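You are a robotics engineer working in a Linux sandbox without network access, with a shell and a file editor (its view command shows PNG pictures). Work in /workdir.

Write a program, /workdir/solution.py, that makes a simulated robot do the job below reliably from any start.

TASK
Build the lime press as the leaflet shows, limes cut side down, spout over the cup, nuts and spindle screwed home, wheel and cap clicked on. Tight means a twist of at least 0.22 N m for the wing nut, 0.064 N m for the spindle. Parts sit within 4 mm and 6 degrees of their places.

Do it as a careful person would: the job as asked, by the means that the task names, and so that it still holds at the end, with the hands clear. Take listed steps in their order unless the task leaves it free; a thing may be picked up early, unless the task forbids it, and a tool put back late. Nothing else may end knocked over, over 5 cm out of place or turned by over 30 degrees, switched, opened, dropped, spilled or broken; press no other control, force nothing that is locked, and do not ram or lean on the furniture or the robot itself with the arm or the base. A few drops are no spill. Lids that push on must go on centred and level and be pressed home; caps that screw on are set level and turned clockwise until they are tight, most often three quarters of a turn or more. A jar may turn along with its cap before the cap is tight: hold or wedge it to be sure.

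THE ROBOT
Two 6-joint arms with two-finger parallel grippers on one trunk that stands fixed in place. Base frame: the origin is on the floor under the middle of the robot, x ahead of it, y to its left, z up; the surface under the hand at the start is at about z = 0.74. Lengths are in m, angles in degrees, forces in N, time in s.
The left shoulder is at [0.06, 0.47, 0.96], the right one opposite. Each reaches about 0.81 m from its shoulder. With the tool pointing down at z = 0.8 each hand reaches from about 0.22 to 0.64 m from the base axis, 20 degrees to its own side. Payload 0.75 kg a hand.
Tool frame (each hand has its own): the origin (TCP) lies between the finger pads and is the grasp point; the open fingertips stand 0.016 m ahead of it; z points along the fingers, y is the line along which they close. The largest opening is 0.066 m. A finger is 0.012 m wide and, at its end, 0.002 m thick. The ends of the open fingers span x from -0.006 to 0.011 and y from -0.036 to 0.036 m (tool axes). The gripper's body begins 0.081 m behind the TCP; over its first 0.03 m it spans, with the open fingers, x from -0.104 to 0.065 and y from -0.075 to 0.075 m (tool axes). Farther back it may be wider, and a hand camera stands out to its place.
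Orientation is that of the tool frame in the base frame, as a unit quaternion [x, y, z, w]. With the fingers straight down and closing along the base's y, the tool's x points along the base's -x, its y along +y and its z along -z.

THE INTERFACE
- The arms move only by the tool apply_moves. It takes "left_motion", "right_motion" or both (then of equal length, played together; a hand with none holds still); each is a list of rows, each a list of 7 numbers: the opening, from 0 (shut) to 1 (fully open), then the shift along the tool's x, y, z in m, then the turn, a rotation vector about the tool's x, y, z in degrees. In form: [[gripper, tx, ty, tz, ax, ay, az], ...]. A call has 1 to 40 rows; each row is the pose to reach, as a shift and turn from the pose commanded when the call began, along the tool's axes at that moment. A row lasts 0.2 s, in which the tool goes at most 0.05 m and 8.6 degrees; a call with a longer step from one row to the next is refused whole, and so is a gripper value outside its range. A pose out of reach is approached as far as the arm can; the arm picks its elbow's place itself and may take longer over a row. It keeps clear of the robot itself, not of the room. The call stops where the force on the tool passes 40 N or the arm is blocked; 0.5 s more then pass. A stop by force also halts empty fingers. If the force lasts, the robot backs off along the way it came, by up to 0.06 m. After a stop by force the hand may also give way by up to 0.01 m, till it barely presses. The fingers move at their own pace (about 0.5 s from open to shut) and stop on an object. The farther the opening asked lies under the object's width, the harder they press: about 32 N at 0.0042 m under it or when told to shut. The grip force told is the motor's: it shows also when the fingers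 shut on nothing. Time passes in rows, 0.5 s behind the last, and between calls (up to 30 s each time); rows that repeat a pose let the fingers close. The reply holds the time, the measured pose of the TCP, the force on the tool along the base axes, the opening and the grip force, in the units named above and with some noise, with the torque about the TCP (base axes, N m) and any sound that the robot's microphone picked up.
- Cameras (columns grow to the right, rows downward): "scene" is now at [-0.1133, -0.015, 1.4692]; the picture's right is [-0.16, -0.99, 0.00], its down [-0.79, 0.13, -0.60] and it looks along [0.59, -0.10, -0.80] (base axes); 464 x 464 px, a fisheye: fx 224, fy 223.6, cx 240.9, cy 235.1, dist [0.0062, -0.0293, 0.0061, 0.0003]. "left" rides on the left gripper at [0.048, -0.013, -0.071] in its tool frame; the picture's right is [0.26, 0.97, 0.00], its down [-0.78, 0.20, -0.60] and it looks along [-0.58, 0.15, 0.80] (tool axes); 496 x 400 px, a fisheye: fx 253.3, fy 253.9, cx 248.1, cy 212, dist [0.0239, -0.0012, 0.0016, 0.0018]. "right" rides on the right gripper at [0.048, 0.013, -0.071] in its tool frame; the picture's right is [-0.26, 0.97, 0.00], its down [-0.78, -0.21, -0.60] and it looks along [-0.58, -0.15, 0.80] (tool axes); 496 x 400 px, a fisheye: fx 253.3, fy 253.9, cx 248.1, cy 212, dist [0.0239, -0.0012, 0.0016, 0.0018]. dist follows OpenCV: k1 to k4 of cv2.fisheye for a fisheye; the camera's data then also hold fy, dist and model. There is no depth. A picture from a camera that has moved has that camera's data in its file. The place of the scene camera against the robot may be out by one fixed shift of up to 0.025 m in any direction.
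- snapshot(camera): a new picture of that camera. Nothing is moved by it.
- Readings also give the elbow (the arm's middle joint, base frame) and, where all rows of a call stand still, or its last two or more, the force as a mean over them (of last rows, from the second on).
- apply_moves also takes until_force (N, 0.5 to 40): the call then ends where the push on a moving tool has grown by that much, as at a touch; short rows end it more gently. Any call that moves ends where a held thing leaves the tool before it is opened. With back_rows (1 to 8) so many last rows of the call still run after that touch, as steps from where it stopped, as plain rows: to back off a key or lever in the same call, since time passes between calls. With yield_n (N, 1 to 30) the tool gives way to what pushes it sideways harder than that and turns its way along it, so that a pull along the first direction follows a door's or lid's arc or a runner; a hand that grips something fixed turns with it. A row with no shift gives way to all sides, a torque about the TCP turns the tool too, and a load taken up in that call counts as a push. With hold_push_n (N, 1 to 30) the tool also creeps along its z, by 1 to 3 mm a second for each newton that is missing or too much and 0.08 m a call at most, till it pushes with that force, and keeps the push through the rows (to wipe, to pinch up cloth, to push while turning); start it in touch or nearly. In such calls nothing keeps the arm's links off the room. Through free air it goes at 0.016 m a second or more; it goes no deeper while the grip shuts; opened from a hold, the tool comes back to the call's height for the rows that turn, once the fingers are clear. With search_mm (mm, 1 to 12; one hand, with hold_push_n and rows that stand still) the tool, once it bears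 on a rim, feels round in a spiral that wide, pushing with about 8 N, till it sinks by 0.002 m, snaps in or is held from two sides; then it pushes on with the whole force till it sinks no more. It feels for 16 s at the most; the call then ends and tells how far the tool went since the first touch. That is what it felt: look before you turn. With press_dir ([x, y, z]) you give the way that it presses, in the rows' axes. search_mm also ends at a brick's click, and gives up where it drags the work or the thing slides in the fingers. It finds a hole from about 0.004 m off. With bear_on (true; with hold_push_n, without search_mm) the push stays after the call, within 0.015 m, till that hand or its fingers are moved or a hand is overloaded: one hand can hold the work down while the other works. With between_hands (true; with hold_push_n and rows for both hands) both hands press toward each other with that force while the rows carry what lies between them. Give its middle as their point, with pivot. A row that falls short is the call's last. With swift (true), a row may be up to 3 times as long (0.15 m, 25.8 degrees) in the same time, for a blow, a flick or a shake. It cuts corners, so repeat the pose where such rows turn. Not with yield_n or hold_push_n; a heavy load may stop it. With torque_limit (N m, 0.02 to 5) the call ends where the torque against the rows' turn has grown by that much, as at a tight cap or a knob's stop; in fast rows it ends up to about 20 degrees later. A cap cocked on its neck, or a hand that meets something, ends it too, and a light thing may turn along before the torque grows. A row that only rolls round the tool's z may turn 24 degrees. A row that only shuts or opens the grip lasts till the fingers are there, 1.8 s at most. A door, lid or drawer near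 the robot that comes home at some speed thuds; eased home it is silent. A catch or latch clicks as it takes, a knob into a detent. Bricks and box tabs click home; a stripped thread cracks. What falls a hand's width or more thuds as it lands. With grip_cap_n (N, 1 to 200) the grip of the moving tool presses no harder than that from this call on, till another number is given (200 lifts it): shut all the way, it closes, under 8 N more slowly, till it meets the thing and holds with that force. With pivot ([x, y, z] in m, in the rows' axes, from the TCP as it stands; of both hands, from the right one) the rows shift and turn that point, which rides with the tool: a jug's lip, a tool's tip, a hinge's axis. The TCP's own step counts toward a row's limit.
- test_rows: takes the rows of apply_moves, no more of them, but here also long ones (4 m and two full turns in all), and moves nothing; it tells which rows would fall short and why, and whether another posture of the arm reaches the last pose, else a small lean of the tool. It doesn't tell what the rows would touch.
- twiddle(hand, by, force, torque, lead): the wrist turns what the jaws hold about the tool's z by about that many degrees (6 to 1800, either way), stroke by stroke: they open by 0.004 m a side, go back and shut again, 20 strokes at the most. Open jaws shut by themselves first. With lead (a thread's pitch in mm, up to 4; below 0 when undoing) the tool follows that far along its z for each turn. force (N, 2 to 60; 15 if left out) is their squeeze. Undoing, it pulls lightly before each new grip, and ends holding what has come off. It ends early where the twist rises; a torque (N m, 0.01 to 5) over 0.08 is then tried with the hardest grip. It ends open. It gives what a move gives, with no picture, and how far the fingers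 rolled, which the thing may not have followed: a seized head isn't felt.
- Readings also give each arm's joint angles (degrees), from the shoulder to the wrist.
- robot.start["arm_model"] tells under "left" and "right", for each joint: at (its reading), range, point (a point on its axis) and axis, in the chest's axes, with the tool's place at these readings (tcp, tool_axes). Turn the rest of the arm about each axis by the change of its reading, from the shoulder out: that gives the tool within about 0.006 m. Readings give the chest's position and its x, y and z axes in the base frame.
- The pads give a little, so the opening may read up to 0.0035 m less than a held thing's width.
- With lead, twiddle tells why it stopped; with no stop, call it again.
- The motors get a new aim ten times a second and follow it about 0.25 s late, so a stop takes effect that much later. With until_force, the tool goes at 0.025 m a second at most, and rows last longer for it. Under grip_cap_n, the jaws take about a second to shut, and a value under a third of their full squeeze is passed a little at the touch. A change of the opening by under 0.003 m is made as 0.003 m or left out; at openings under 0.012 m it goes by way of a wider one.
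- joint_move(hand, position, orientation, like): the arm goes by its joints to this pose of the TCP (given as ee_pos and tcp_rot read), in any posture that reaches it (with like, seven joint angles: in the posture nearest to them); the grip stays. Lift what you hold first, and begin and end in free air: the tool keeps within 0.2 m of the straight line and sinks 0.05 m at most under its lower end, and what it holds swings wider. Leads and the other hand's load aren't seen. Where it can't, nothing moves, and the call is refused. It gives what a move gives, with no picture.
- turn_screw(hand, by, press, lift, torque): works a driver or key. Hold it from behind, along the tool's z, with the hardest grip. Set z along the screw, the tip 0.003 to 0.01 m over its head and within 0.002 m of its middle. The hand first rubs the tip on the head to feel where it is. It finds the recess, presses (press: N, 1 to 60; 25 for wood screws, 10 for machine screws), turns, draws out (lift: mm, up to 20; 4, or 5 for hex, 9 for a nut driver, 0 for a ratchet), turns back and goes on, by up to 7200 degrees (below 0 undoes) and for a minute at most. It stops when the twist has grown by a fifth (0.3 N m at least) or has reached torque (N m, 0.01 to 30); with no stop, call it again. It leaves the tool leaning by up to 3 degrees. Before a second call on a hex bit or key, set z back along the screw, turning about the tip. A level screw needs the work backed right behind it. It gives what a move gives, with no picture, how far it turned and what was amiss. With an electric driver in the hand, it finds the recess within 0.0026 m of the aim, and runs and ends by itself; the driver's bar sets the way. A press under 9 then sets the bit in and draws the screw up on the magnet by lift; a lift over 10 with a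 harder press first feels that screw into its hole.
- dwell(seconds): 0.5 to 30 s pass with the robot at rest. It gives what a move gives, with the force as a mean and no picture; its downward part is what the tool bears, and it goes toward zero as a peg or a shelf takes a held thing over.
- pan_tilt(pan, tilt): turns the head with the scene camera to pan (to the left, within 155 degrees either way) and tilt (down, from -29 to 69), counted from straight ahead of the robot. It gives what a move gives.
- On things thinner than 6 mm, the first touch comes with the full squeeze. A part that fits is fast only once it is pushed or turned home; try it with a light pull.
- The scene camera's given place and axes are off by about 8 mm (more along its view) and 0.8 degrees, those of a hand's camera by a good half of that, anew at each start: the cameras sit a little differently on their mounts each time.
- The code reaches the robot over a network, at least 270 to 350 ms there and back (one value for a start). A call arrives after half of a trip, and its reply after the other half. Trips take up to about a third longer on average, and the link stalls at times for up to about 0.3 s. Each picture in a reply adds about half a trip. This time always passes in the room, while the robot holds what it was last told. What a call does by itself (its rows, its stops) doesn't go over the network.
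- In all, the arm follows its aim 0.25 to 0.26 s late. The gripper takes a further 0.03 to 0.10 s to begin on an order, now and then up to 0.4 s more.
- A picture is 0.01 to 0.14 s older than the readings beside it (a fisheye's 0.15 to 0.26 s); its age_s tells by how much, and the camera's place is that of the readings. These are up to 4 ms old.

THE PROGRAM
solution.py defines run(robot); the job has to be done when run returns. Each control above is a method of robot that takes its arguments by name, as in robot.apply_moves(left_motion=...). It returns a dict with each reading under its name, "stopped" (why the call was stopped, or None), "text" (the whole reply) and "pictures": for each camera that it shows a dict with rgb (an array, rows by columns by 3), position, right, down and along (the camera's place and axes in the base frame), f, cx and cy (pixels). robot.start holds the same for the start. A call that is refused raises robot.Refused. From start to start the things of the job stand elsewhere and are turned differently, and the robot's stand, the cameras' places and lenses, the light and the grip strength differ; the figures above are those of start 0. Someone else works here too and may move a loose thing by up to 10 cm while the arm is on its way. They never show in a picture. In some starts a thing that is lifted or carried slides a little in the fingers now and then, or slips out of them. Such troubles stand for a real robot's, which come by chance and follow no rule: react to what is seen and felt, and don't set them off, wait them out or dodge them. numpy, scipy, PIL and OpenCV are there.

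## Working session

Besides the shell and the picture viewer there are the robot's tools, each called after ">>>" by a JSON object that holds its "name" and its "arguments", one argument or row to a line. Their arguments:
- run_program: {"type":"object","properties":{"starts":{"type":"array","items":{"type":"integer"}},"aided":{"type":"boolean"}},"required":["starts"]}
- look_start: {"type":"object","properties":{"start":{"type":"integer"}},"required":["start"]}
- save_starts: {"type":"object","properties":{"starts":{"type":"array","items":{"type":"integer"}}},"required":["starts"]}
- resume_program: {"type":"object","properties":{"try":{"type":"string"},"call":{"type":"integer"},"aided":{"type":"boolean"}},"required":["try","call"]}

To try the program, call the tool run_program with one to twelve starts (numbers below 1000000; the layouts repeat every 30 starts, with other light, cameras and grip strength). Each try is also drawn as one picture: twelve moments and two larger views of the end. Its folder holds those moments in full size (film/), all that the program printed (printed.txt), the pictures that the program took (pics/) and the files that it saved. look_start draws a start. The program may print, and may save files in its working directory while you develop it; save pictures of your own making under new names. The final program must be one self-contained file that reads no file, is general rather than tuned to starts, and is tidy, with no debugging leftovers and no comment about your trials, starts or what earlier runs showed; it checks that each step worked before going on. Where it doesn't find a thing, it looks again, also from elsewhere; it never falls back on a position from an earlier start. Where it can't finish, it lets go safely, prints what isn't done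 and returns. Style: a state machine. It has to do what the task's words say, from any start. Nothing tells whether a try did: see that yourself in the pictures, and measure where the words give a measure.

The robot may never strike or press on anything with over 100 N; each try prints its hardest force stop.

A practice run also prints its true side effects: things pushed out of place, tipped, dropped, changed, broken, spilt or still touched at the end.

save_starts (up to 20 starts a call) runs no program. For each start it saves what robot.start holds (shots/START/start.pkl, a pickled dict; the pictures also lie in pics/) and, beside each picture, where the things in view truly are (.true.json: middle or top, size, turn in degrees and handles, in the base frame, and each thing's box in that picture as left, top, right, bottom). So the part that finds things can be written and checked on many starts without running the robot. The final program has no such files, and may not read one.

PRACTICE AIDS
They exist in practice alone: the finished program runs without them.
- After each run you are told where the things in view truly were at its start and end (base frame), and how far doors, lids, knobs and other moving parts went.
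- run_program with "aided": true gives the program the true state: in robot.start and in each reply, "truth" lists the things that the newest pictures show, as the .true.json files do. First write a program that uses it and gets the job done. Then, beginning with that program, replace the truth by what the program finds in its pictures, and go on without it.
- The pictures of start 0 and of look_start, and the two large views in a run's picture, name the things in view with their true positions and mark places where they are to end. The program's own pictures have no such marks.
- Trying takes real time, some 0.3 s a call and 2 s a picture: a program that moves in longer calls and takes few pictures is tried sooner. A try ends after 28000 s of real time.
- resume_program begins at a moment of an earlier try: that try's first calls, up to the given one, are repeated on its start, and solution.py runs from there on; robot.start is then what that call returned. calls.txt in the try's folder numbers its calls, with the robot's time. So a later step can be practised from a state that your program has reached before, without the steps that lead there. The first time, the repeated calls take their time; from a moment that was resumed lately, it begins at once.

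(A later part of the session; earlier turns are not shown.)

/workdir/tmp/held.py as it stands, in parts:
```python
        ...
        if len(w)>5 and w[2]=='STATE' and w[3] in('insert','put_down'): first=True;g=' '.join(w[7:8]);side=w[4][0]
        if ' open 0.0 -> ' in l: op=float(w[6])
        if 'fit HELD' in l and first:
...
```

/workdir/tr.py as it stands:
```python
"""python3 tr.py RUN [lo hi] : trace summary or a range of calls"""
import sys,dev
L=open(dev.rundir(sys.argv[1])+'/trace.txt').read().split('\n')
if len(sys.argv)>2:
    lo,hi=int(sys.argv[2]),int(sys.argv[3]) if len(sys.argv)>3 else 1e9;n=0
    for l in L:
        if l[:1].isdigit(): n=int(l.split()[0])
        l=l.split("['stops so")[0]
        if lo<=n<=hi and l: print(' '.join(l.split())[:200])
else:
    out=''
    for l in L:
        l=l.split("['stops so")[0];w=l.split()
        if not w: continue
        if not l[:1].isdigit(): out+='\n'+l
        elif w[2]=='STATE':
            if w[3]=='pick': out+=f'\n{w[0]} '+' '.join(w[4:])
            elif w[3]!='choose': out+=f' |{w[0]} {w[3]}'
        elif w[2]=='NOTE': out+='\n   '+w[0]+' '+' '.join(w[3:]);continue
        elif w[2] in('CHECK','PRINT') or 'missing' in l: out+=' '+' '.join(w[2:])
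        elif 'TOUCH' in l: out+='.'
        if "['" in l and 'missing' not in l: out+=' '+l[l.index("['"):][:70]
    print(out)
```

```bash
cd /workdir && grep -l "grip_cap" -r --include=*.py . | head; cat src/10_arm.py; for r in runs/0[23]*; do echo $r $(grep -A14 "STATE pick.*lime" $r/trace.txt 2>/dev/null | grep -o "open 0.0 -> [0-9.]* sq[0-9]*" | sed 's/open 0.0 -> //' | tr '\n' ';'); done
```

```text
# ---------------------------------------------------------------- arms

UPPER_ARM = np.array([0.05955, 0, 0.3])
FOREARM = 0.3
HAND = 0.1997
FULL_OPENING = 0.066
JOINT_LOW = np.array([-120, -100, 22, -130, 6, -170]) * DEG
JOINT_HIGH = np.array([120, 71, 172, 130, 122, 170]) * DEG
WRIST_REACH = 0.585
BEARING, STIFFNESS = 9, 0.9 / MM
STICKING = np.array([0.12, 0.74, 0.37, 0.1, 0.19, 0.15]) * DEG
DROOP = np.array([(0, 0.1, 0, 0, 0.07, 0), (0, 0.165, 0.135, 1, 0.7, 0)]) * DEG


def chain(shoulder, q):
    """Elbow, wrist, joint axes and tool pose for joint angles q (..., 6)."""
    q = np.moveaxis(np.asarray(q), -1, 0)
    waist = turn(Z, q[0])
    elbow = shoulder + waist @ turn(Y, q[1]) @ UPPER_ARM
    fore = waist @ turn(Y, q[1] + q[2])
    wrist = elbow + FOREARM * fore[..., 2]
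    rolled = fore @ turn(Z, q[3])
    tool = rolled @ turn(Y, q[4]) @ turn(Z, q[5])
    axes = np.stack([waist[..., 2], waist[..., 1], waist[..., 1],
                     fore[..., 2], rolled[..., 1], tool[..., 2]], -2)
    return elbow, wrist, axes, pose(wrist + HAND * tool[..., 2], tool)


def joints_for(shoulder, tool):
    """Joint angles for tool poses, with the elbow up and the wrist bent down; NaN where they are out of reach."""
    wrist = tool[..., :3, 3] - HAND * tool[..., :3, 2] - shoulder
    upper, bend = length(UPPER_ARM), np.arctan2(UPPER_ARM[0], UPPER_ARM[2])
    cosine = (length(wrist) ** 2 - upper ** 2 - FOREARM ** 2) / (2 * upper * FOREARM)
    fold = np.arccos(np.where(np.abs(cosine) <= 1, cosine, np.nan))
    waist = bearing(wrist)
    lift = (np.arctan2(length(wrist[..., :2]), wrist[..., 2]) - bend
            - np.arctan2(FOREARM * np.sin(fold), upper + FOREARM * np.cos(fold)))
    m = np.swapaxes(turn(Z, waist) @ turn(Y, lift + fold + bend), -1, -2) @ tool[..., :3, :3]
    return np.stack([waist, lift, fold + bend, np.arctan2(m[..., 1, 2], m[..., 0, 2]),
                     np.arccos(np.clip(m[..., 2, 2], -1, 1)), np.arctan2(m[..., 2, 1], -m[..., 2, 0])], -1)


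def joint_margin(q):
    """Angle left to the nearest joint limit, the stretched elbow or the straight wrist."""
    return np.nan_to_num(np.minimum(q - JOINT_LOW, JOINT_HIGH - q).min(-1), nan=-1)


def jacobian(shoulder, q):
    elbow, wrist, axes, tool = chain(shoulder, q)
    pivots = np.array([shoulder, shoulder, elbow, wrist, wrist, wrist])
    return np.hstack([np.cross(axes, tool[:3, 3] - pivots), axes]).T


def weight_torques(shoulder, q):
    """Rough torque of the arm's own weight about each joint."""
    elbow, wrist, axes, tool = chain(shoulder, q)
    hand = wrist + 0.1 * tool[..., :3, 2]
    at_wrist = 6.0 * (hand - wrist)
    at_elbow = 6.0 * (hand - elbow) + 4.4 * (wrist - elbow)
    at_shoulder = at_elbow + 17.0 * (elbow - shoulder)
    levers = np.stack([at_shoulder, at_shoulder, at_elbow, at_wrist, at_wrist, at_wrist], -2)
    return (axes * np.cross(levers, -Z)).sum(-1)


class Arm:
    """One arm. Poses are true ones: the motors' offsets and their friction are allowed for."""

    def __init__(self, robot, side):
        self.robot, self.side = robot, side
        self.sign = 1 if side == "left" else -1
        self.shoulder = np.array(robot.start["chest position"]) + [0.06, 0.47 * self.sign, 0]
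        self.reading_signs = np.array([-self.sign, 1, 1, -self.sign, 1, -self.sign])
        self.offset, self.sag = np.zeros(6), np.zeros(6)
        self.take_reading(robot.start)
        picture = robot.start["pictures"][side]
        self.mount = inverse(self.tool) @ given_camera(picture)
        self.aim = self.motor.copy()
        self.wanted = self.motor.copy()
        self.heading = np.zeros(6)
        self.learnt_lag = np.zeros(6)
        self.grip, self.snapped, self.adrift = 1.0, False, True

    def take_reading(self, reply):
        """Merges the joint, elbow and tool readings into the motors' angles."""
        self.reply = reply
        read = {name: np.array(reply[f"{self.side}_{name}"])
                for name in ("joint angles", "ee_pos", "tcp_rot", "elbow", "opening", "grip_force", "contact_force")}
        q = np.delete(read["joint angles"], 2) * DEG * self.reading_signs
        elbow, _, axes, tool = chain(self.shoulder, q)
        spin = rotation_vector(Rotation.from_quat(read["tcp_rot"]).as_matrix() @ tool[:3, :3].T)
        elbow_slope = np.cross(axes, elbow - self.shoulder).T * [1, 1, 0, 0, 0, 0]
        slope = np.vstack([jacobian(self.shoulder, q), elbow_slope, np.eye(6)])
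        miss = np.concatenate([read["ee_pos"] - tool[:3, 3], spin, read["elbow"] - elbow, np.zeros(6)])
        noise = np.repeat([0.1 * MM, 0.05 * DEG, 0.2 * MM, 0.04 * DEG, 0.04 * DEG], 3)
        self.motor = q + np.linalg.lstsq(slope / noise[:, None], miss / noise, rcond=None)[0]
        self.opening, self.squeeze = float(read["opening"]), float(read["grip_force"])
        self.force = read["contact_force"]

    def true_angles(self, motor):
        return motor + self.offset + self.sag * weight_torques(self.shoulder, motor)

    def motor_angles(self, q):
        return q - self.offset - self.sag * weight_torques(self.shoulder, q - self.offset)

    def tool_at(self, q):
        return chain(self.shoulder, q)[3]

    @property
    def q(self):
        return self.true_angles(self.motor)

    @property
    def tool(self):
        return self.tool_at(self.q)

    @property
    def intended(self):
        return self.tool_at(self.true_angles(self.wanted))

    def solve(self, tool):
        return joints_for(self.shoulder, tool)

    def lag(self, motor, heading):
        """How far the joints stay from their aim after moving the given way."""
        return DROOP[0] + DROOP[1] * weight_torques(self.shoulder, motor) + self.learnt_lag - heading * STICKING

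    def play(self, rows, **options):
        """One call of rows; returns why the robot stopped or fell short, or None."""
        self.take_reading(self.robot.apply_moves(**{f"{self.side}_motion": rows}, **options))
        self.listen(self.reply)
        stopped = self.reply["stopped"] or ("out of reach" if "out of reach" in self.reply["text"] else None)
        if stopped:
            self.lose_aim()
        return stopped

    def listen(self, reply):
        self.snapped = self.snapped or any(sound in str(reply.get("heard")) for sound in ("snap", "click"))

    def send(self, aims, **options):
        """Plays motor aims as rows."""
        tools = self.tool_at(np.array([self.aim, *aims]))
        steps = np.concatenate([tools[:1], *[between(a, b, 0.048, 8.4 * DEG) for a, b in zip(tools, tools[1:])]])
        for first in range(0, len(steps) - 1, 40):
            if stopped := self.play(self.rows(steps[first], steps[first + 1:first + 41]), **options):
                return stopped
        self.aim = aims[-1]
        return None

    def rows(self, start, tools):
        steps = inverse(start) @ tools
        turns = rotation_vector(steps[:, :3, :3]) / DEG
        return np.column_stack([np.full(len(steps), self.grip), steps[:, :3, 3], turns]).tolist()

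    def lose_aim(self):
        """After a stop the robot aims at about where it is."""
        self.wanted, self.heading, self.adrift = self.motor.copy(), np.zeros(6), True
        self.aim = self.motor - self.lag(self.motor, self.heading)

    def relax(self):
        """Takes the push off by aiming at where the arm is."""
        self.wanted, self.heading = self.motor.copy(), np.zeros(6)
        self.send([self.motor - self.lag(self.motor, self.heading)] * 2)

    def aims_for(self, path):
        """Motor aims that make the joints pass through the true angles of a path."""
        aims = []
        for motor in self.motor_angles(np.asarray(path)):
            self.heading = np.clip(self.heading + (motor - self.wanted) / (0.05 * DEG), -1, 1)
            self.wanted = motor
            aims.append(motor - self.lag(motor, self.heading))
        return aims

    def follow(self, path, rest=1, free=True, **options):
        """Moves through true joint angles. A move in free air begins where the arm is, not where it was meant to
        be, and the lag at its end is learnt."""
        if free:
            self.wanted = self.motor.copy()
        aims = self.aims_for(path)
        stopped = self.send(aims + aims[-1:] * rest, **options)
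        if free and rest and not stopped and self.force[2] < BEARING:
            miss = np.clip(self.motor - self.wanted, -0.6 * DEG, 0.6 * DEG)
            self.learnt_lag = np.clip(self.learnt_lag + 0.25 * miss, -0.8 * DEG, 0.8 * DEG)
            self.wanted = self.motor.copy()
        return stopped

    def line(self, start, goal, step=0.02, level_first=False):
        """True joint angles along the straight way between tool poses, or first across and then down."""
        stops = [start, shifted(goal, (start - goal)[2, 3] * Z), goal] if level_first else [start, goal]
        path = self.solve(np.concatenate([between(a, b, step) for a, b in zip(stops, stops[1:])]))
        if joint_margin(path).min() < -3 * DEG:
            raise Failed(f"the {self.side} arm can't reach")
        return path

    def jump(self, q):
        """Goes by the joints to true angles; afterwards the aim is known exactly."""
        self.heading, self.adrift = np.zeros(6), False
        aim = self.motor_angles(q) - self.lag(q, self.heading)
        tool = self.tool_at(aim)
        like = np.insert(aim * self.reading_signs / DEG, 2, 0)
        self.take_reading(self.robot.joint_move(
            hand=self.side, position=tool[:3, 3].tolist(),
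            orientation=Rotation.from_matrix(tool[:3, :3]).as_quat().tolist(), like=like.tolist()))
        self.aim, self.wanted = aim, self.motor.copy()

    def roll(self, angle, step, advance=0.0, **options):
        """Sets the fingers, advances along the hand's axis and turns about it."""
        angles = np.linspace(0, angle, int(abs(angle) / step) + 2)[0 if advance else 1:]
        rows = [[self.grip] + [0] * 6] + [[self.grip, 0, 0, advance, 0, 0, float(angle / DEG)] for angle in angles]
        self.aim, self.wanted = (self.solve(self.tool_at(q) @ pose(advance * Z)) + [0, 0, 0, 0, 0, angle]
                                 for q in (self.aim, self.wanted))
        return self.play(rows, **options)

    def set_opening(self, width, rest=2, **options):
        self.grip = float(np.clip(width / FULL_OPENING, 0, 1))
        self.send([self.aim] * rest, **options)

    def look(self):
        reply = self.robot.snapshot(camera=self.side)
        self.listen(reply)
        return View(reply["pictures"][self.side], self)
runs/020_start0
runs/021_start0 40.1 sq32;39.4 sq32;
runs/022_start0 40.1 sq31;39.1 sq32;
runs/023_start0
runs/024_start0 40.1 sq31;39.4 sq31;39.4 sq31;39.4 sq31;39.4 sq32;40.1 sq32;
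runs/025_start0
runs/026_start0
runs/027_start0
runs/028_start0
runs/029_start0
runs/030_start33 39.6 sq26;40.0 sq25;40.0 sq26;40.3 sq26;40.0 sq25;
runs/031_start47 38.8 sq30;38.8 sq32;38.2 sq32;38.8 sq32;40.3 sq32;39.5 sq32;
runs/032_start55 38.9 sq31;40.0 sq31;39.6 sq30;40.0 sq30;40.0 sq30;38.5 sq31;
runs/033_start46 39.0 sq30;39.0 sq30;39.0 sq31;39.0 sq30;38.1 sq31;
runs/034_start50 38.4 sq32;39.8 sq32;38.2 sq30;37.7 sq31;38.2 sq31;38.4 sq31;
runs/035_start58 39.0 sq28;39.5 sq29;40.1 sq30;39.3 sq30;37.6 sq28;37.7 sq28;
runs/036_start59 39.2 sq31;40.0 sq33;37.7 sq29;37.0 sq31;40.3 sq32;38.9 sq32;
```

```bash
cd /workdir && grep -n "lime" src/16_parts.py; python3 tr.py 036 251 292 | cut -c1-170
```

```text
53:    "lime": Kind("lime", 8, 0, lathe([(0, 0), *DOME]), spacing=2),
67:COUNTS = {"lime": 3, "sleeve": 2, "washer": 2, "nut": 2}
251 606s/455 fit base [249, 251] 0.54 [0.1 0.1 0. ] [-0. 0. -0.] 0.1s
251 606s/455 fit lime [249, 251] 0.45 [-0.6 0.2 -0.1] [-0.1 0.1 -0. ] 0.1s
251 606s/455 CHECK lime [ 0.6 0.2 -0.2] [ 0.1 0.1 -0. ] True
251 606s/455 STATE choose
251 606s/456 STATE pick right lime stage w44 lean0
252 612s/459 l 18 [ 300. 400. 1030.] err [-0.9 -0. -2.6] [ 0. -0.4 0.1] F [ 4.9 -1.4 2.7] op65.9
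253 618s/462 r 21 [ 549.2 -433.5 806.5] err [ 1. -1.9 -0.4] [ 0. -0. 0.1] F [1.9 0.3 2.9] op65.9
254 618s/463 fit lime [254] 0.49 [ 0.6 -0.2 -0.2] [-0. 0. -0.] 0.1s
255 621s/464 r 5 [ 548.1 -403.7 791.5] err [-0.6 0.9 -0.4] [-0.2 -0.1 0. ] F [ 0.9 -0.2 3. ] op58.1
256 621s/465 fit lime [254, 256] 0.55 [-0.2 0.2 0.5] [ 0. -0. -0.] 0.1s
257 623s/466 r 2 [ 548.3 -403.5 787.3] err [1.1 0.2 0.5] [ 0. 0.4 -0. ] F [-2.3 -0.1 2.3] op58.1
258 625s/467 r 6 [ 548.3 -403.5 763.8] err [ 1.2 -0.1 0.6] [0. 0.4 0. ] F [-1. 0.1 2.6] op58.1
259 627s/468 r 2 TOUCH [ 548.3 -403.5 759.8] err [ 1.1 -0.3 -0. ] [0. 0.4 0. ] F [-1.7 -1.1 3.1] op58.1
260 629s/469 r open 0.0 -> 37.7 sq29 moved [-0.9 0.3 0.8]
261 630s/471 r 4 [ 548.1 -403.5 784. ] err [-0.3 -0.7 1.4] [ 0.2 0.1 -0.1] F [ 0.4 0.3 -5.7] op37.7
261 630s/471 STATE put_down right lime stage w44 lean0
262 637s/477 r 25 [274. -47.5 785. ] err [0.1 1.3 0.6] [-0.1 0. 0.2] F [0.7 1. 3.2] op37.7
263 637s/479 fit HELD lime [263] 0.29 [-3.8 -0. 3. ] [ 0. 0. -0.] 0.1s
264 639s/481 r 4 [271.3 -50.1 769.1] err [-1. 0.4 -0.7] [-0.1 0. -0.3] F [1. 0.8 3. ] op37.7
265 642s/483 r 5 TOUCH [271.3 -50.1 761.6] err [-0. -0.9 0.5] [0.3 0.1 0.3] F [ 1. -0.2 3.2] op37.7
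266 643s/484 r open 51.0 -> 50.7 sq0 moved [-0.2 0.8 0.6]
267 646s/486 r 5 [271.5 -50.1 800.5] err [-1. -0.2 0. ] [ 0.1 -0.2 -0.1] F [ 0.5 2.6 -5.9] op50.7
268 646s/486 fit lime [268] 0.31 [ 4. 1.8 -0.2] [-0. 0. -0.] 0.1s
268 646s/486 STATE choose
268 646s/487 STATE pick left lime seat w44 lean25
269 654s/491 r 26 [ 300. -400. 1030.] err [ 1.9 1. -1.9] [-0.1 -0.4 -0. ] F [4.8 2. 2.3] op50.7
270 661s/495 l 29 [298. -55.7 805.2] err [ 0. -1.5 1.1] [ 0.1 0.1 -0.2] F [ 0. -0.3 3.4] op65.9
271 661s/496 fit lime [271] 0.40 [-0.7 3.2 0.4] [ 0. -0. -0.] 0.1s
272 664s/497 l 3 [271.9 -49.5 790.2] err [ 0.9 -1.1 -0.6] [ 0.1 0. -0.2] F [1.2 0.5 3.2] op58.1
273 664s/498 fit lime [271, 273] 0.43 [ 0. -0.1 0.2] [-0. 0. 0.] 0.1s
274 666s/499 l 2 [271.8 -49.6 786. ] err [ 0.3 -0.6 -0.3] [-0. -0.1 0. ] F [-4.1 7.2 2.7] op58.1
275 668s/500 l 6 [271.8 -49.6 764.2] err [-0.3 0.3 0. ] [-0. -0.1 -0.1] F [-4.2 6.6 4. ] op58.1
276 670s/501 l 3 TOUCH [271.8 -49.6 760.2] err [-0.6 0.7 -0. ] [-0.1 -0.1 -0.1] F [-2.6 5.5 3.4] op58.1
277 672s/502 l open 0.0 -> 37.0 sq31 moved [-0.9 0.7 0.4]
278 673s/504 l 4 [272.7 -51.5 785.4] err [ 1.9 -0.2 3.1] [0.1 0.2 0. ] F [ 3.8 -7.9 -5.3] op37.0
278 673s/504 STATE insert left lime seat w44 lean25
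279 680s/510 l 25 [490.2 146. 896.2] err [ 2.8 1.5 -1. ] [-0.1 0. -0.3] F [ 1.1 -0.8 2.5] op37.0
280 680s/511 fit HELD lime [280] 0.29 [-2.5 0.4 4.5] [ 0. 0. -0.] 0.1s
280 680s/511 fit base [280] 0.36 [-0.1 0.3 -0. ] [-0. -0. 0.] 0.0s
280 680s/511 fit ring [280] 0.53 [-0.2 0.1 0.2] [-0. 0. 0.] 0.0s
281 684s/514 l 9 [462.3 151.9 860.2] err [-0.1 1.2 -0.3] [-0.3 -0. -0.1] F [1.3 0. 5.7] op37.0
282 684s/515 fit HELD lime [282] 0.23 [0.8 0.4 0.1] [-0. -0. 0.] 0.1s
282 684s/515 fit base [280, 282] 0.37 [-0. 0. -0.] [-0. -0. 0.] 0.1s
282 684s/515 fit ring [280, 282] 0.55 [ 0.3 -0.2 -0.3] [-0. 0.1 0. ] 0.1s
283 686s/517 l 2 [461.7 151.6 857.2] err [-1.1 2.2 -2.2] [-0.6 -0.2 -0.2] F [0.3 1. 7. ] op36.6
284 688s/520 l 3 [461.7 151.6 854.2] err [-1.9 1.9 -3.1] [-0.5 -0.2 0.2] F [0. 0.6 7.2] op36.6
285 690s/522 l 3 [461.7 151.6 854.2] err [-1.2 1.2 -1.8] [-0.1 -0.1 0.3] F [-3.4 2.1 4.5] op36.6
286 691s/524 l 2 [461.7 151.6 854.2] err [-1.1 0.9 -1.4] [-0.1 -0.1 0.3] F [ 1.6 -0.9 6.9] op36.6
287 694s/527 l 6 TOUCH [461.7 151.6 845.7] err [-2.7 0.3 -0.8] [-0.1 -0.1 0.1] F [0.7 0.7 7.1] op36.6
288 694s/528 fit HELD lime [288] 0.35 [-3.4 1.4 3.6] [ 0. 0. -0.] 0.1s
289 696s/530 l 1 TOUCH [461.7 151.6 844.7] err [-2.8 0.5 -0.7] [-0.1 -0.2 0.1] F [ 2.3 -0.5 7.3] op36.6
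290 698s/533 l open 48.0 -> 47.4 sq0 moved [-0.1 -0.2 -0. ]
291 700s/534 l 4 [461.8 149.3 877.5] err [ 0.8 -1.4 3.2] [ 0.4 -0.1 -0. ] F [ 1.8 -1.3 -5.1] op47.4
291 700s/534 STATE check left lime seat w44 lean25
292 702s/535 l open 66.0 -> 65.5 sq0 moved [-0.3 0.1 -0.3]
```

```bash
cd /workdir && cat mont.py | head -30; ls runs/036_start59/pics | wc -l; grep -n "look\|fit lime\|fit HELD lime" runs/036_start59/trace.txt | sed -n 1,3p; python3 mont.py 036 254,263,268,280,288,293,336,338,349 3 0.85
```

```text
import sys,glob,cv2,numpy as np
from dev import snaps
def mont(items,out,cols=3,s=1.25,box=None):
    ims=[]
    for lab,f in items:
        im=cv2.imread(f) if isinstance(f,str) else f
        if isinstance(f,str) and 'scene' not in f and '/pics/' in f: im=im[::-1,::-1]
        if box: im=im[box[1]:box[3],box[0]:box[2]]
        im=cv2.resize(im,None,fx=s,fy=s,interpolation=cv2.INTER_CUBIC)
        cv2.putText(im,str(lab),(5,20),0,0.6,(0,0,255),2);ims.append(im)
    H=max(i.shape[0] for i in ims);W=max(i.shape[1] for i in ims)
    ims=[np.pad(i,((0,H-i.shape[0]),(0,W-i.shape[1]),(0,0))) for i in ims]
    cols=min(cols,len(ims))
    while len(ims)%cols: ims.append(ims[0]*0)
    cv2.imwrite(out,np.vstack([np.hstack(ims[i:i+cols]) for i in range(0,len(ims),cols)]))
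if __name__=='__main__':
    # run ids cols scale [box]
    a=sys.argv;S=snaps(a[1]);it=[]
    for n in a[2].split(','):
        lo,hi=(int(n.split('-')[0]),int(n.split('-')[-1]))
        it+=[(s['n'],s['file']) for s in S if lo<=s['n']<=hi]
    mont(it,'tmp/a.png',int(a[3]),float(a[4]),box=tuple(map(int,a[5].split(','))) if len(a)>5 else None)
568
258:221 539s/404    fit HELD lime [221] 0.31 [-0.4 -0.3 -0.6] [ 0. -0. -0.] 0.1s
278:238 584s/436    fit HELD lime [238] 0.36 [-0.2  0.7 -0.1] [-0. -0. -0.] 0.1s
282:240 588s/441    fit HELD lime [240] 0.36 [ 0.2  0.1 -0.3] [-0.  0. -0.] 0.1s
```

View /workdir/tmp/a.png

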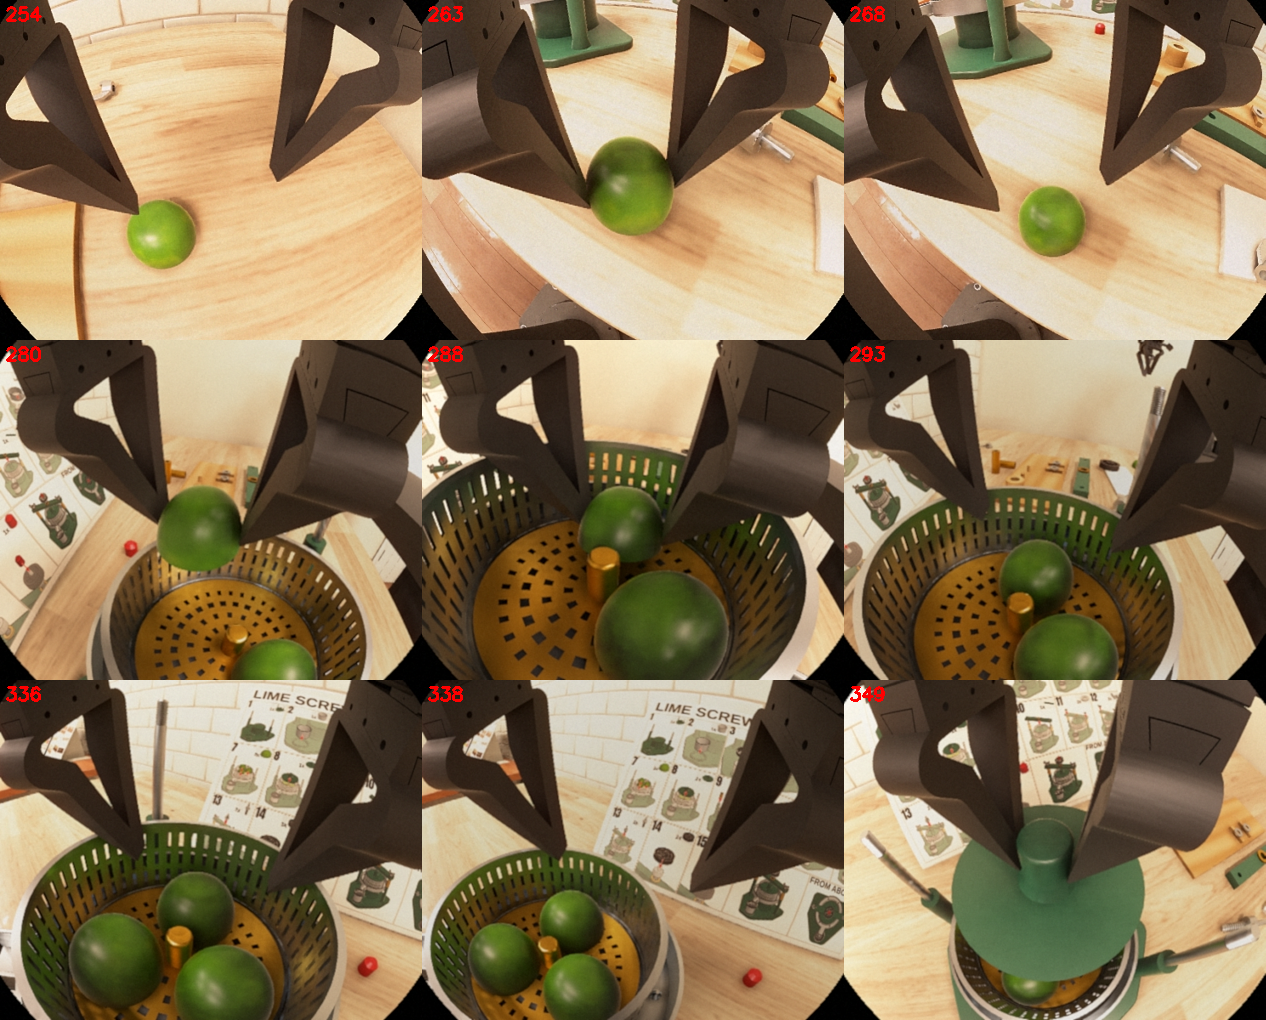

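```bash
cd /workdir && cat src/60_plan.py
```

```text
# ---------------------------------------------------------------- keeping clear

def skin(sections, spacing):
    """Points (m) on a solid given in mm by its cross-sections: z, least and most x, least and most y."""
    sections, points = np.array(sections, float), []
    for z in np.linspace(sections[0, 0], sections[-1, 0], int(np.ptp(sections[:, 0]) / spacing) + 2):
        x0, x1, y0, y1 = (np.interp(-z, -sections[:, 0], column) for column in sections[:, 1:].T)
        xs, ys = (np.linspace(low, high, int((high - low) / 9) + 2) for low, high in ((x0, x1), (y0, y1)))
        points += [(x, y, z) for x in xs for y in ys if z == sections[0, 0] or x in (x0, x1) or y in (y0, y1)]
    return np.array(points) * MM


FINGER = skin([(16, -1.3, 9, 0, 2.3), (-36, -21, 23, 5, 25), (-50, -26, 28, 6, 26), (-70, -23, 23, 6, 26)], 6)
GRIPPER = np.concatenate([skin(sections, 12) for sections in (
    [(-70, -26, 26, -80, 80), (-104, -26, 26, -80, 80)], [(-68, 30, 62, -27, 27), (-82, 30, 70, -27, 27)],
    [(-91, -95, -30, -27, 27), (-108, -109, -30, -27, 27), (-135, -111, -30, -27, 27)],
    [(-128, -38, 38, -38, 38), (-210, -38, 38, -38, 38)])])
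MARGINS = np.array([0, 2, 4, 7, 11, 18])
TALLEST_LOOSE = 0.045
MAP_CORNER, MAP_SIZE = np.array([0, -0.85]), (960, 1800)


def hand_points(opening):
    finger = FINGER + [0, opening / 2, 0]
    return np.concatenate([finger, finger * [1, -1, 1], GRIPPER])


def map_cells(points):
    return tuple(np.clip((points[..., k] - MAP_CORNER[k]) / MM + 0.5, 0, MAP_SIZE[k] - 1).astype(np.int32)
                 for k in range(2))


def height_map(things):
    """The height of the things over the table in cells of a millimetre, in steps of a tenth."""
    heights = np.zeros(MAP_SIZE, np.int16)
    for thing in things:
        points = np.concatenate([thing.points, carry(thing.frame, thing.kind.edge_points)])
        own, cells = np.zeros_like(heights), map_cells(points)
        np.maximum.at(own, cells, ((points[:, 2] - TABLE) / MM * 10).astype(np.int16))
        window = tuple(slice(max(cell.min() - 35, 0), cell.max() + 35) for cell in cells)
        kernel = np.ones((int(3 * thing.kind.spacing / MM) | 1,) * 2, np.uint8)
        heights[window] = np.maximum(heights[window], cv2.morphologyEx(own[window], cv2.MORPH_CLOSE, kernel))
    return heights


def widened(image, by):
    return cv2.dilate(image, cv2.getStructuringElement(cv2.MORPH_ELLIPSE, (2 * by + 1, 2 * by + 1)))


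class Terrain:
    """What stands on the table and the robot's own trunk, as height maps widened by several margins."""

    def __init__(self, things, arms):
        heights = height_map(things)
        heights[:175] = np.maximum(heights[:175], 1050)
        for arm in arms:
            cv2.circle(heights, tuple(int(cell) for cell in map_cells(arm.shoulder)[::-1]), 110, 2700, -1)
        self.maps = [heights]
        for step in np.diff(MARGINS):
            self.maps.append(widened(self.maps[-1], int(step)))

    def gaps(self, points, level=0):
        """How high points are over what lies under them."""
        return points[..., 2] - TABLE - self.maps[level][map_cells(points)] * (MM / 10)

    def room(self, arm, q, points):
        """The widest margin (mm) that points riding on the tool have in each posture, or -1."""
        elbow, wrist, _, tools = chain(arm.shoulder, q)
        along, across = np.array(list(itertools.product(np.linspace(0, 0.6, 8), (-0.025, 0, 0.025)))).T[..., None]
        sideways = unit(np.cross(elbow - wrist, Z))
        forearm = wrist[:, None] + along * (elbow - wrist)[:, None] + across * sideways[:, None] - 0.05 * Z
        room = np.full(len(q), -1)
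        for first in range(0, len(q), 1000):
            left = np.arange(first, min(first + 1000, len(q)))
            left = left[self.gaps(forearm[left], -1).min(1) > 0]
            placed = carry(tools[left].astype(np.float32), points).astype(np.float32)
            for level, margin in enumerate(MARGINS):
                clear = self.gaps(placed, level).min(1, initial=1) > -1.2 * MM
                left, placed = left[clear], placed[clear]
                room[left] = margin
        return room


def raised(arm, q, height):
    """The posture with the tool at a height, drawn toward the shoulder as far as the reach demands."""
    tool = arm.tool_at(q)
    tool[2, 3] = max(height, tool[2, 3])
    wrist = tool[:3, 3] - HAND * tool[:3, 2] - arm.shoulder
    most = np.sqrt(max(max(WRIST_REACH, length(chain(arm.shoulder, q)[1] - arm.shoulder)) ** 2 - wrist[2] ** 2, 0))
    tool[:2, 3] -= unit(wrist[:2]) * max(length(wrist[:2]) - most, 0)
    up = arm.solve(tool)
    up[5] = q[5] + wrap(up[5] - q[5])
    return np.clip(up, np.minimum(JOINT_LOW, q), np.maximum(JOINT_HIGH, q))


def joint_line(arm, start, end, step=0.028):
    """Postures between two, the first left out."""
    tools = arm.tool_at(np.linspace(start, end, 9))
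    way = length(np.diff(tools[:, :3, 3], axis=0)).sum()
    spin = length(rotation_vector(np.swapaxes(tools[:-1, :3, :3], 1, 2) @ tools[1:, :3, :3])).sum()
    return np.linspace(start, end, int(max(way / step, spin / (7 * DEG))) + 2)[1:]


def route(arm, start, goal, terrain, points):
    """Postures that take points riding on the tool up, over whatever is in the way, and down to a goal."""
    heights = [arm.tool_at(q)[2, 3] for q in (start, goal)]
    for level in max(heights) + np.array([0, 0.025, 0.05, 0.08, 0.11, 0.15, 0.19, 0.24, 0.3]):
        up, down = ([raised(arm, q, z) for z in np.linspace(low, level, int((level - low) / 0.025) + 2)]
                    for q, low in zip((start, goal), heights))
        if np.isnan([up[-1], down[-1]]).any():
            break
        across = joint_line(arm, up[-1], down[-1], 0.015)
        swept_points = carry(arm.tool_at(across), points)
        lowest = terrain.gaps(swept_points, -1).min()
        if len(across) > 5:
            lowest = min(lowest, swept_points[..., 2].min() - TABLE - TALLEST_LOOSE)
        if lowest > 14 * MM and terrain.room(arm, np.array([*up[3:], *across, *down[1:]]), points).min() >= 0:
            rise, fall = (leg[1:] if level > low + 2 * MM else [] for leg, low in zip((up, down), heights))
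            return np.array([*rise, *rise[-1:], *joint_line(arm, up[-1], down[-1]), *fall[::-1], goal])
    raise Failed(f"the {arm.side} arm has no free way")


# ---------------------------------------------------------------- planning transfers

FINGER_GAP, TIGHT_GAP, RELEASE_GAP = 7 * MM, 3.5 * MM, 2 * MM


def opening_for(grasp, gap=FINGER_GAP):
    return min(grasp.width + 2 * gap, FULL_OPENING)


def posture_cost(arm, tools, rise):
    """How awkward it is for an arm to come down by a height onto tool poses."""
    q, above_q = arm.solve(tools), arm.solve(shifted(tools, rise * Z))
    margin = np.minimum(joint_margin(q), joint_margin(above_q)) / DEG
    lean = angle_between(tools[..., :3, 2], -Z) / DEG
    cost = (np.maximum(20 - margin, 0) / 10) ** 2 + (lean / 40) ** 2 + (q[..., 3] / 1.5) ** 2 + (q[..., 5] / 4) ** 2
    return q, np.where(margin > 2, cost, np.inf)


def grasp_costs(arm, name, frames, terrain, gap=TIGHT_GAP, rise=0.04, along=np.zeros(3)):
    """For each frame of a part and each grasp, the least cost over the part's symmetries, and that symmetry.
    Fingers that close along a given direction cost less."""
    grasps = GRASPS[name]
    tools = frames[:, None, None] @ symmetries(name)[:, None] @ np.array([grasp.tool for grasp in grasps])
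    costs = np.full(tools.shape[:3], np.inf)
    slant = np.abs(tools[..., 2, 1])
    usable = (tools[..., 2, 2] < -0.45) & (slant < np.where(np.arange(len(frames)) == 0, 0.75, 0.1)[:, None, None])
    for index, grasp in enumerate(grasps):
        chosen = usable[:, :, index]
        q, cost = posture_cost(arm, tools[:, :, index][chosen], rise)
        able = np.isfinite(cost)
        room = terrain.room(arm, q[able], hand_points(opening_for(grasp, gap)))
        cost[able] += np.where(room < 0, np.inf, 16 / (room + 2.0))
        costs[:, :, index][chosen] = cost + grasp.cost + (slant[:, :, index][chosen] / 0.3) ** 2
    costs -= 15 * (tools[..., :3, 1] @ along) ** 2
    return costs.min(1), costs.argmin(1)


def staging_frames(thing, arms, taken, area):
    """Ways to put a thing down for a while: where both arms reach, near the building arm, and near the thing."""
    kind, taken = thing.kind, taken.copy()
    (x0, x1), (y0, y1) = map_cells(area)
    taken[:x0] = taken[x1:] = taken[:, :y0] = taken[:, y1:] = True
    free = cv2.distanceTransform((~taken).astype(np.uint8), cv2.DIST_L2, 3) * MM
    spots = np.array(list(itertools.product(*[np.arange(low, high, 0.02) for low, high in area.T])))
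    shapes = []
    for rest in kind.rests[thing.name == "spindle":]:
        sweep = 2 * np.pi / (len(symmetries(thing.name)) if rest[2, 2] > 0.99 else 1)
        shapes += [kind.resting(turn(Z, yaw) @ rest, np.zeros(2))
                   for yaw in np.arange(0, sweep - DEG, min(sweep / 12, 30 * DEG) if sweep > 1 else 1)]
    shapes, shifts = np.array(shapes), np.column_stack([spots, np.zeros(len(spots))])
    outlines = carry(shapes, kind.points[::len(kind.points) // 120 + 1])
    spare = np.array([free[map_cells(outline + shifts[:, None])].min(1) for outline in outlines])
    roomiest = np.where(spare.max(0) > 0.013, np.minimum(spare.max(0), 0.04), -np.inf)
    reach = np.array([length(spots - arm.shoulder[:2]) for arm in arms])
    away, chosen = length(spots - thing.middle[:2]), set()
    for rank, count in ((reach.max(0), 7), (np.abs(reach[0] - 0.42) + 0.3 * away, 4),
                        (away + np.maximum(reach.min(0) - 0.5, 0), 3)):
        rank = rank - 1.5 * roomiest
        for _ in range(count):
            chosen.add(index := rank.argmin())
            rank[length(spots - spots[index]) < 0.03] += 1
    frames = [shifted(shape, shifts[index]) for index in chosen for shape in shapes[spare[:, index] > 0.013]]
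    return np.array(frames).reshape(-1, 4, 4)


@dataclass
class Transfer:
    """One arm takes a thing by a grasp and puts it down; the turns pick among the thing's symmetries."""
    arm: Arm
    thing: Thing
    seat: Seat = None
    grasp: Grasp = None
    start_turn: np.ndarray = field(default_factory=pose)
    end_turn: np.ndarray = field(default_factory=pose)
    goal: np.ndarray = None


def plan_transfer(thing, seat, base, arms, terrain, staging, mishaps, at_once=True):
    """The first of the cheapest transfers that bring a thing to its seat, by way of staging frames if need be."""
    name, grasps, turns = thing.name, GRASPS[thing.name], symmetries(thing.name)
    frames = np.concatenate([thing.frame[None], staging])
    seating = np.array([grasp.seating for grasp in grasps])
    goal = seat.on(base)
    last, last_turn = grasp_costs(arms[0], name, shifted(goal, Z * seat.release * MM)[None], terrain, RELEASE_GAP,
                                  (25 + seat.entry - seat.release) * MM)
    last = last[0] + seating if at_once else seating
    costs, best_turns = zip(*[grasp_costs(arm, name, frames, terrain) for arm in arms])
    for arm, cost in zip(arms, costs):
        cost += [3 * mishaps[arm, grasp] for grasp in grasps]
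    direct = costs[0] + last
    remaining = direct.min(1)
    moves = np.array([(cost[:, None] + cost).min(-1) for cost in costs]) + 5
    moves += 2 * length(frames[:, None, :3, 3] - frames[:, :3, 3])
    moves[:, :, 0] = np.inf
    for _ in range(2):
        remaining = np.minimum(remaining, (moves + remaining).min((0, 2)))
    first = moves[:, 0] + remaining
    if at_once and direct[0].min() <= first.min() and np.isfinite(direct[0].min()):
        g = direct[0].argmin()
        return Transfer(arms[0], thing, seat, grasps[g], turns[best_turns[0][0, g]], turns[last_turn[0, g]])
    if not np.isfinite(first.min()):
        raise Lost(thing, "can't be brought to its place as it seems to lie")
    a, f = np.unravel_index(first.argmin(), first.shape)
    g = (costs[a][0] + costs[a][f]).argmin()
    start_turn, goal = turns[best_turns[a][0, g]], frames[f] @ turns[best_turns[a][f, g]]
    return Transfer(arms[a], thing, None, grasps[g], start_turn, goal=goal)


def plan_put_down(transfer, terrain, frames):
    """The transfer that sets a thing, held as it is, on the handiest of some frames."""
    arm, name = transfer.arm, transfer.thing.name
    costs, turns = (table[:, GRASPS[name].index(transfer.grasp)] for table in grasp_costs(arm, name, frames, terrain))
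    best = (costs + 10 * length(frames[:, :3, 3] - arm.tool[:3, 3])).argmin()
    if not np.isfinite(costs[best]):
        raise Failed(f"there is no place to put the {name} down")
    return replace(transfer, seat=None, goal=frames[best] @ symmetries(name)[turns[best]])


# ---------------------------------------------------------------- planning where the base stands

ROD_HOLD = 168


def base_awkwardness(frames, arm):
    """How far the building arm is from easy reach of a base; infinite where it can't work on it."""
    spots = carry(frames, np.array([(0, 0, 0), (0, -POST_SPAN, 0), (0, POST_SPAN, 0), (CUP_AHEAD, 0, 0)]) * MM)
    reach = length(spots[..., :2] - arm.shoulder[:2])
    spare = np.minimum(np.array([0.515, 0.53, 0.53, 0.57]) - reach, reach - 0.27).min(-1)
    return np.where(spare > 0, (np.maximum(0.05 - spare, 0) / 0.02) ** 2, np.inf)


def slide(start, end, count=12):
    """Frames of the base on its way over the table."""
    share = np.linspace(0, 1, count)
    spin = wrap(bearing(end[:3, 0]) - bearing(start[:3, 0]))
    return pose(start[:3, 3] + share[:, None] * (end - start)[:3, 3], turn(Z, share * spin) @ start[:3, :3])


def swept(frames, points):
    """Which points the base's plate passes over on its way, with a margin that grows along it."""
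    corners = np.array(rounded(BASE_OUTLINE, 25))[::3] * MM
    normals = unit(np.roll(corners, -1, 0) - corners)[:, ::-1] * [1, -1]
    inside = np.zeros(len(points), bool)
    for back, margin in zip(inverse(frames), np.linspace(4 * MM, 18 * MM, len(frames))):
        inside |= (carry(back, points)[:, :2] @ normals.T - (corners * normals).sum(1)).max(1) < margin
    return inside


def swept_cells(frames):
    cells = np.argwhere(np.ones((MAP_SIZE[0] // 4, MAP_SIZE[1] // 4))) * 4 * MM + MAP_CORNER + 2 * MM
    inside = swept(frames, np.column_stack([cells, np.full(len(cells), TABLE)]))
    return np.kron(inside.reshape(MAP_SIZE[0] // 4, -1), np.ones((4, 4), bool))


def rod_holds(frames, arms, terrain):
    """The cost, and for each arm the tool's pose in the base's frame, of the best two-handed hold along a way."""
    options = []
    for arm in arms:
        holds = np.array([pose((0, y * MM, 0)) @ grasp.tool for y in POSTS
                          for grasp in pinches((0, 0, ROD_HOLD), 7.6, 8, (35, 45, 55), yaws=range(0, 360, 15))])
        q, cost = posture_cost(arm, frames[::len(frames) // 4, None] @ holds, 0.045)
        cost = cost.max(0)
        for index in np.flatnonzero(np.isfinite(cost)):
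            if terrain.room(arm, q[:, index], hand_points(0.03)).min() < MARGINS[-2]:
                cost[index] = np.inf
        options.append([(cost[index], holds[index]) for index in np.argsort(cost)[:12] if np.isfinite(cost[index])])
    hand = hand_points(0.03)[::6]
    for (a, first), (b, second) in sorted(itertools.product(*options), key=lambda pair: pair[0][0] + pair[1][0]):
        if length(carry(first, hand)[:, None] - carry(second, hand)).min() > 0.035:
            return a + b, (first, second)
    return np.inf, None


def plan_drag(base, things, arms, area):
    """Frames that take the base to where the left arm can build on it, with the least to clear out of the way."""
    grid = np.array(list(itertools.product(np.arange(0.28, 0.6, 0.015), np.arange(0, 0.4, 0.015),
                                           np.arange(-90, 91, 10) * DEG)))
    ends = pose(np.column_stack([grid[:, :2], np.full(len(grid), base.frame[2, 3])]),
                turn(Z, grid[:, 2]) @ base.frame[:3, :3])
    rods = carry(ends, np.array([(0, y, 0) for y in POSTS]) * MM)
    stretch = np.maximum(length(rods[..., :2] - arms[1].shoulder[:2]).min(1) - 0.67, 0)
    crowding = np.maximum(0.115 - rods[..., 1].min(1), 0)
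    cost = (base_awkwardness(ends, arms[0]) + (stretch / 0.025) ** 2 + (crowding / 0.025) ** 2
            + 12 * length(grid[:, :2] - base.frame[:2, 3]) + 1.5 * grid[:, 2] ** 2)
    cost[carry(ends, base.kind.corners[::9])[..., 0].min(1) < area[0, 0] - 0.005] = np.inf
    others = [thing for thing in things if thing is not base]
    outlines = [thing.points[::len(thing.points) // 150 + 1] for thing in others]
    owners = np.repeat(np.arange(len(others)), [len(outline) for outline in outlines])
    tolls = np.array([np.inf if thing.name in FIXTURES else 2 for thing in others])
    tried = [index for index in np.argsort(cost)[:500] if np.isfinite(cost[index])]
    for index in tried:
        cost[index] += tolls[np.unique(owners[swept(slide(base.frame, ends[index]), np.concatenate(outlines))])].sum()
    terrain = Terrain([thing for thing in others if thing.name in FIXTURES], arms)
    for index in sorted(tried, key=lambda index: cost[index])[:40]:
        frames = slide(base.frame, ends[index])
        if np.isfinite(cost[index]) and rod_holds(frames, arms, terrain)[0] < 9:
            return frames
    raise Failed("there is no way to bring the base within reach")
```

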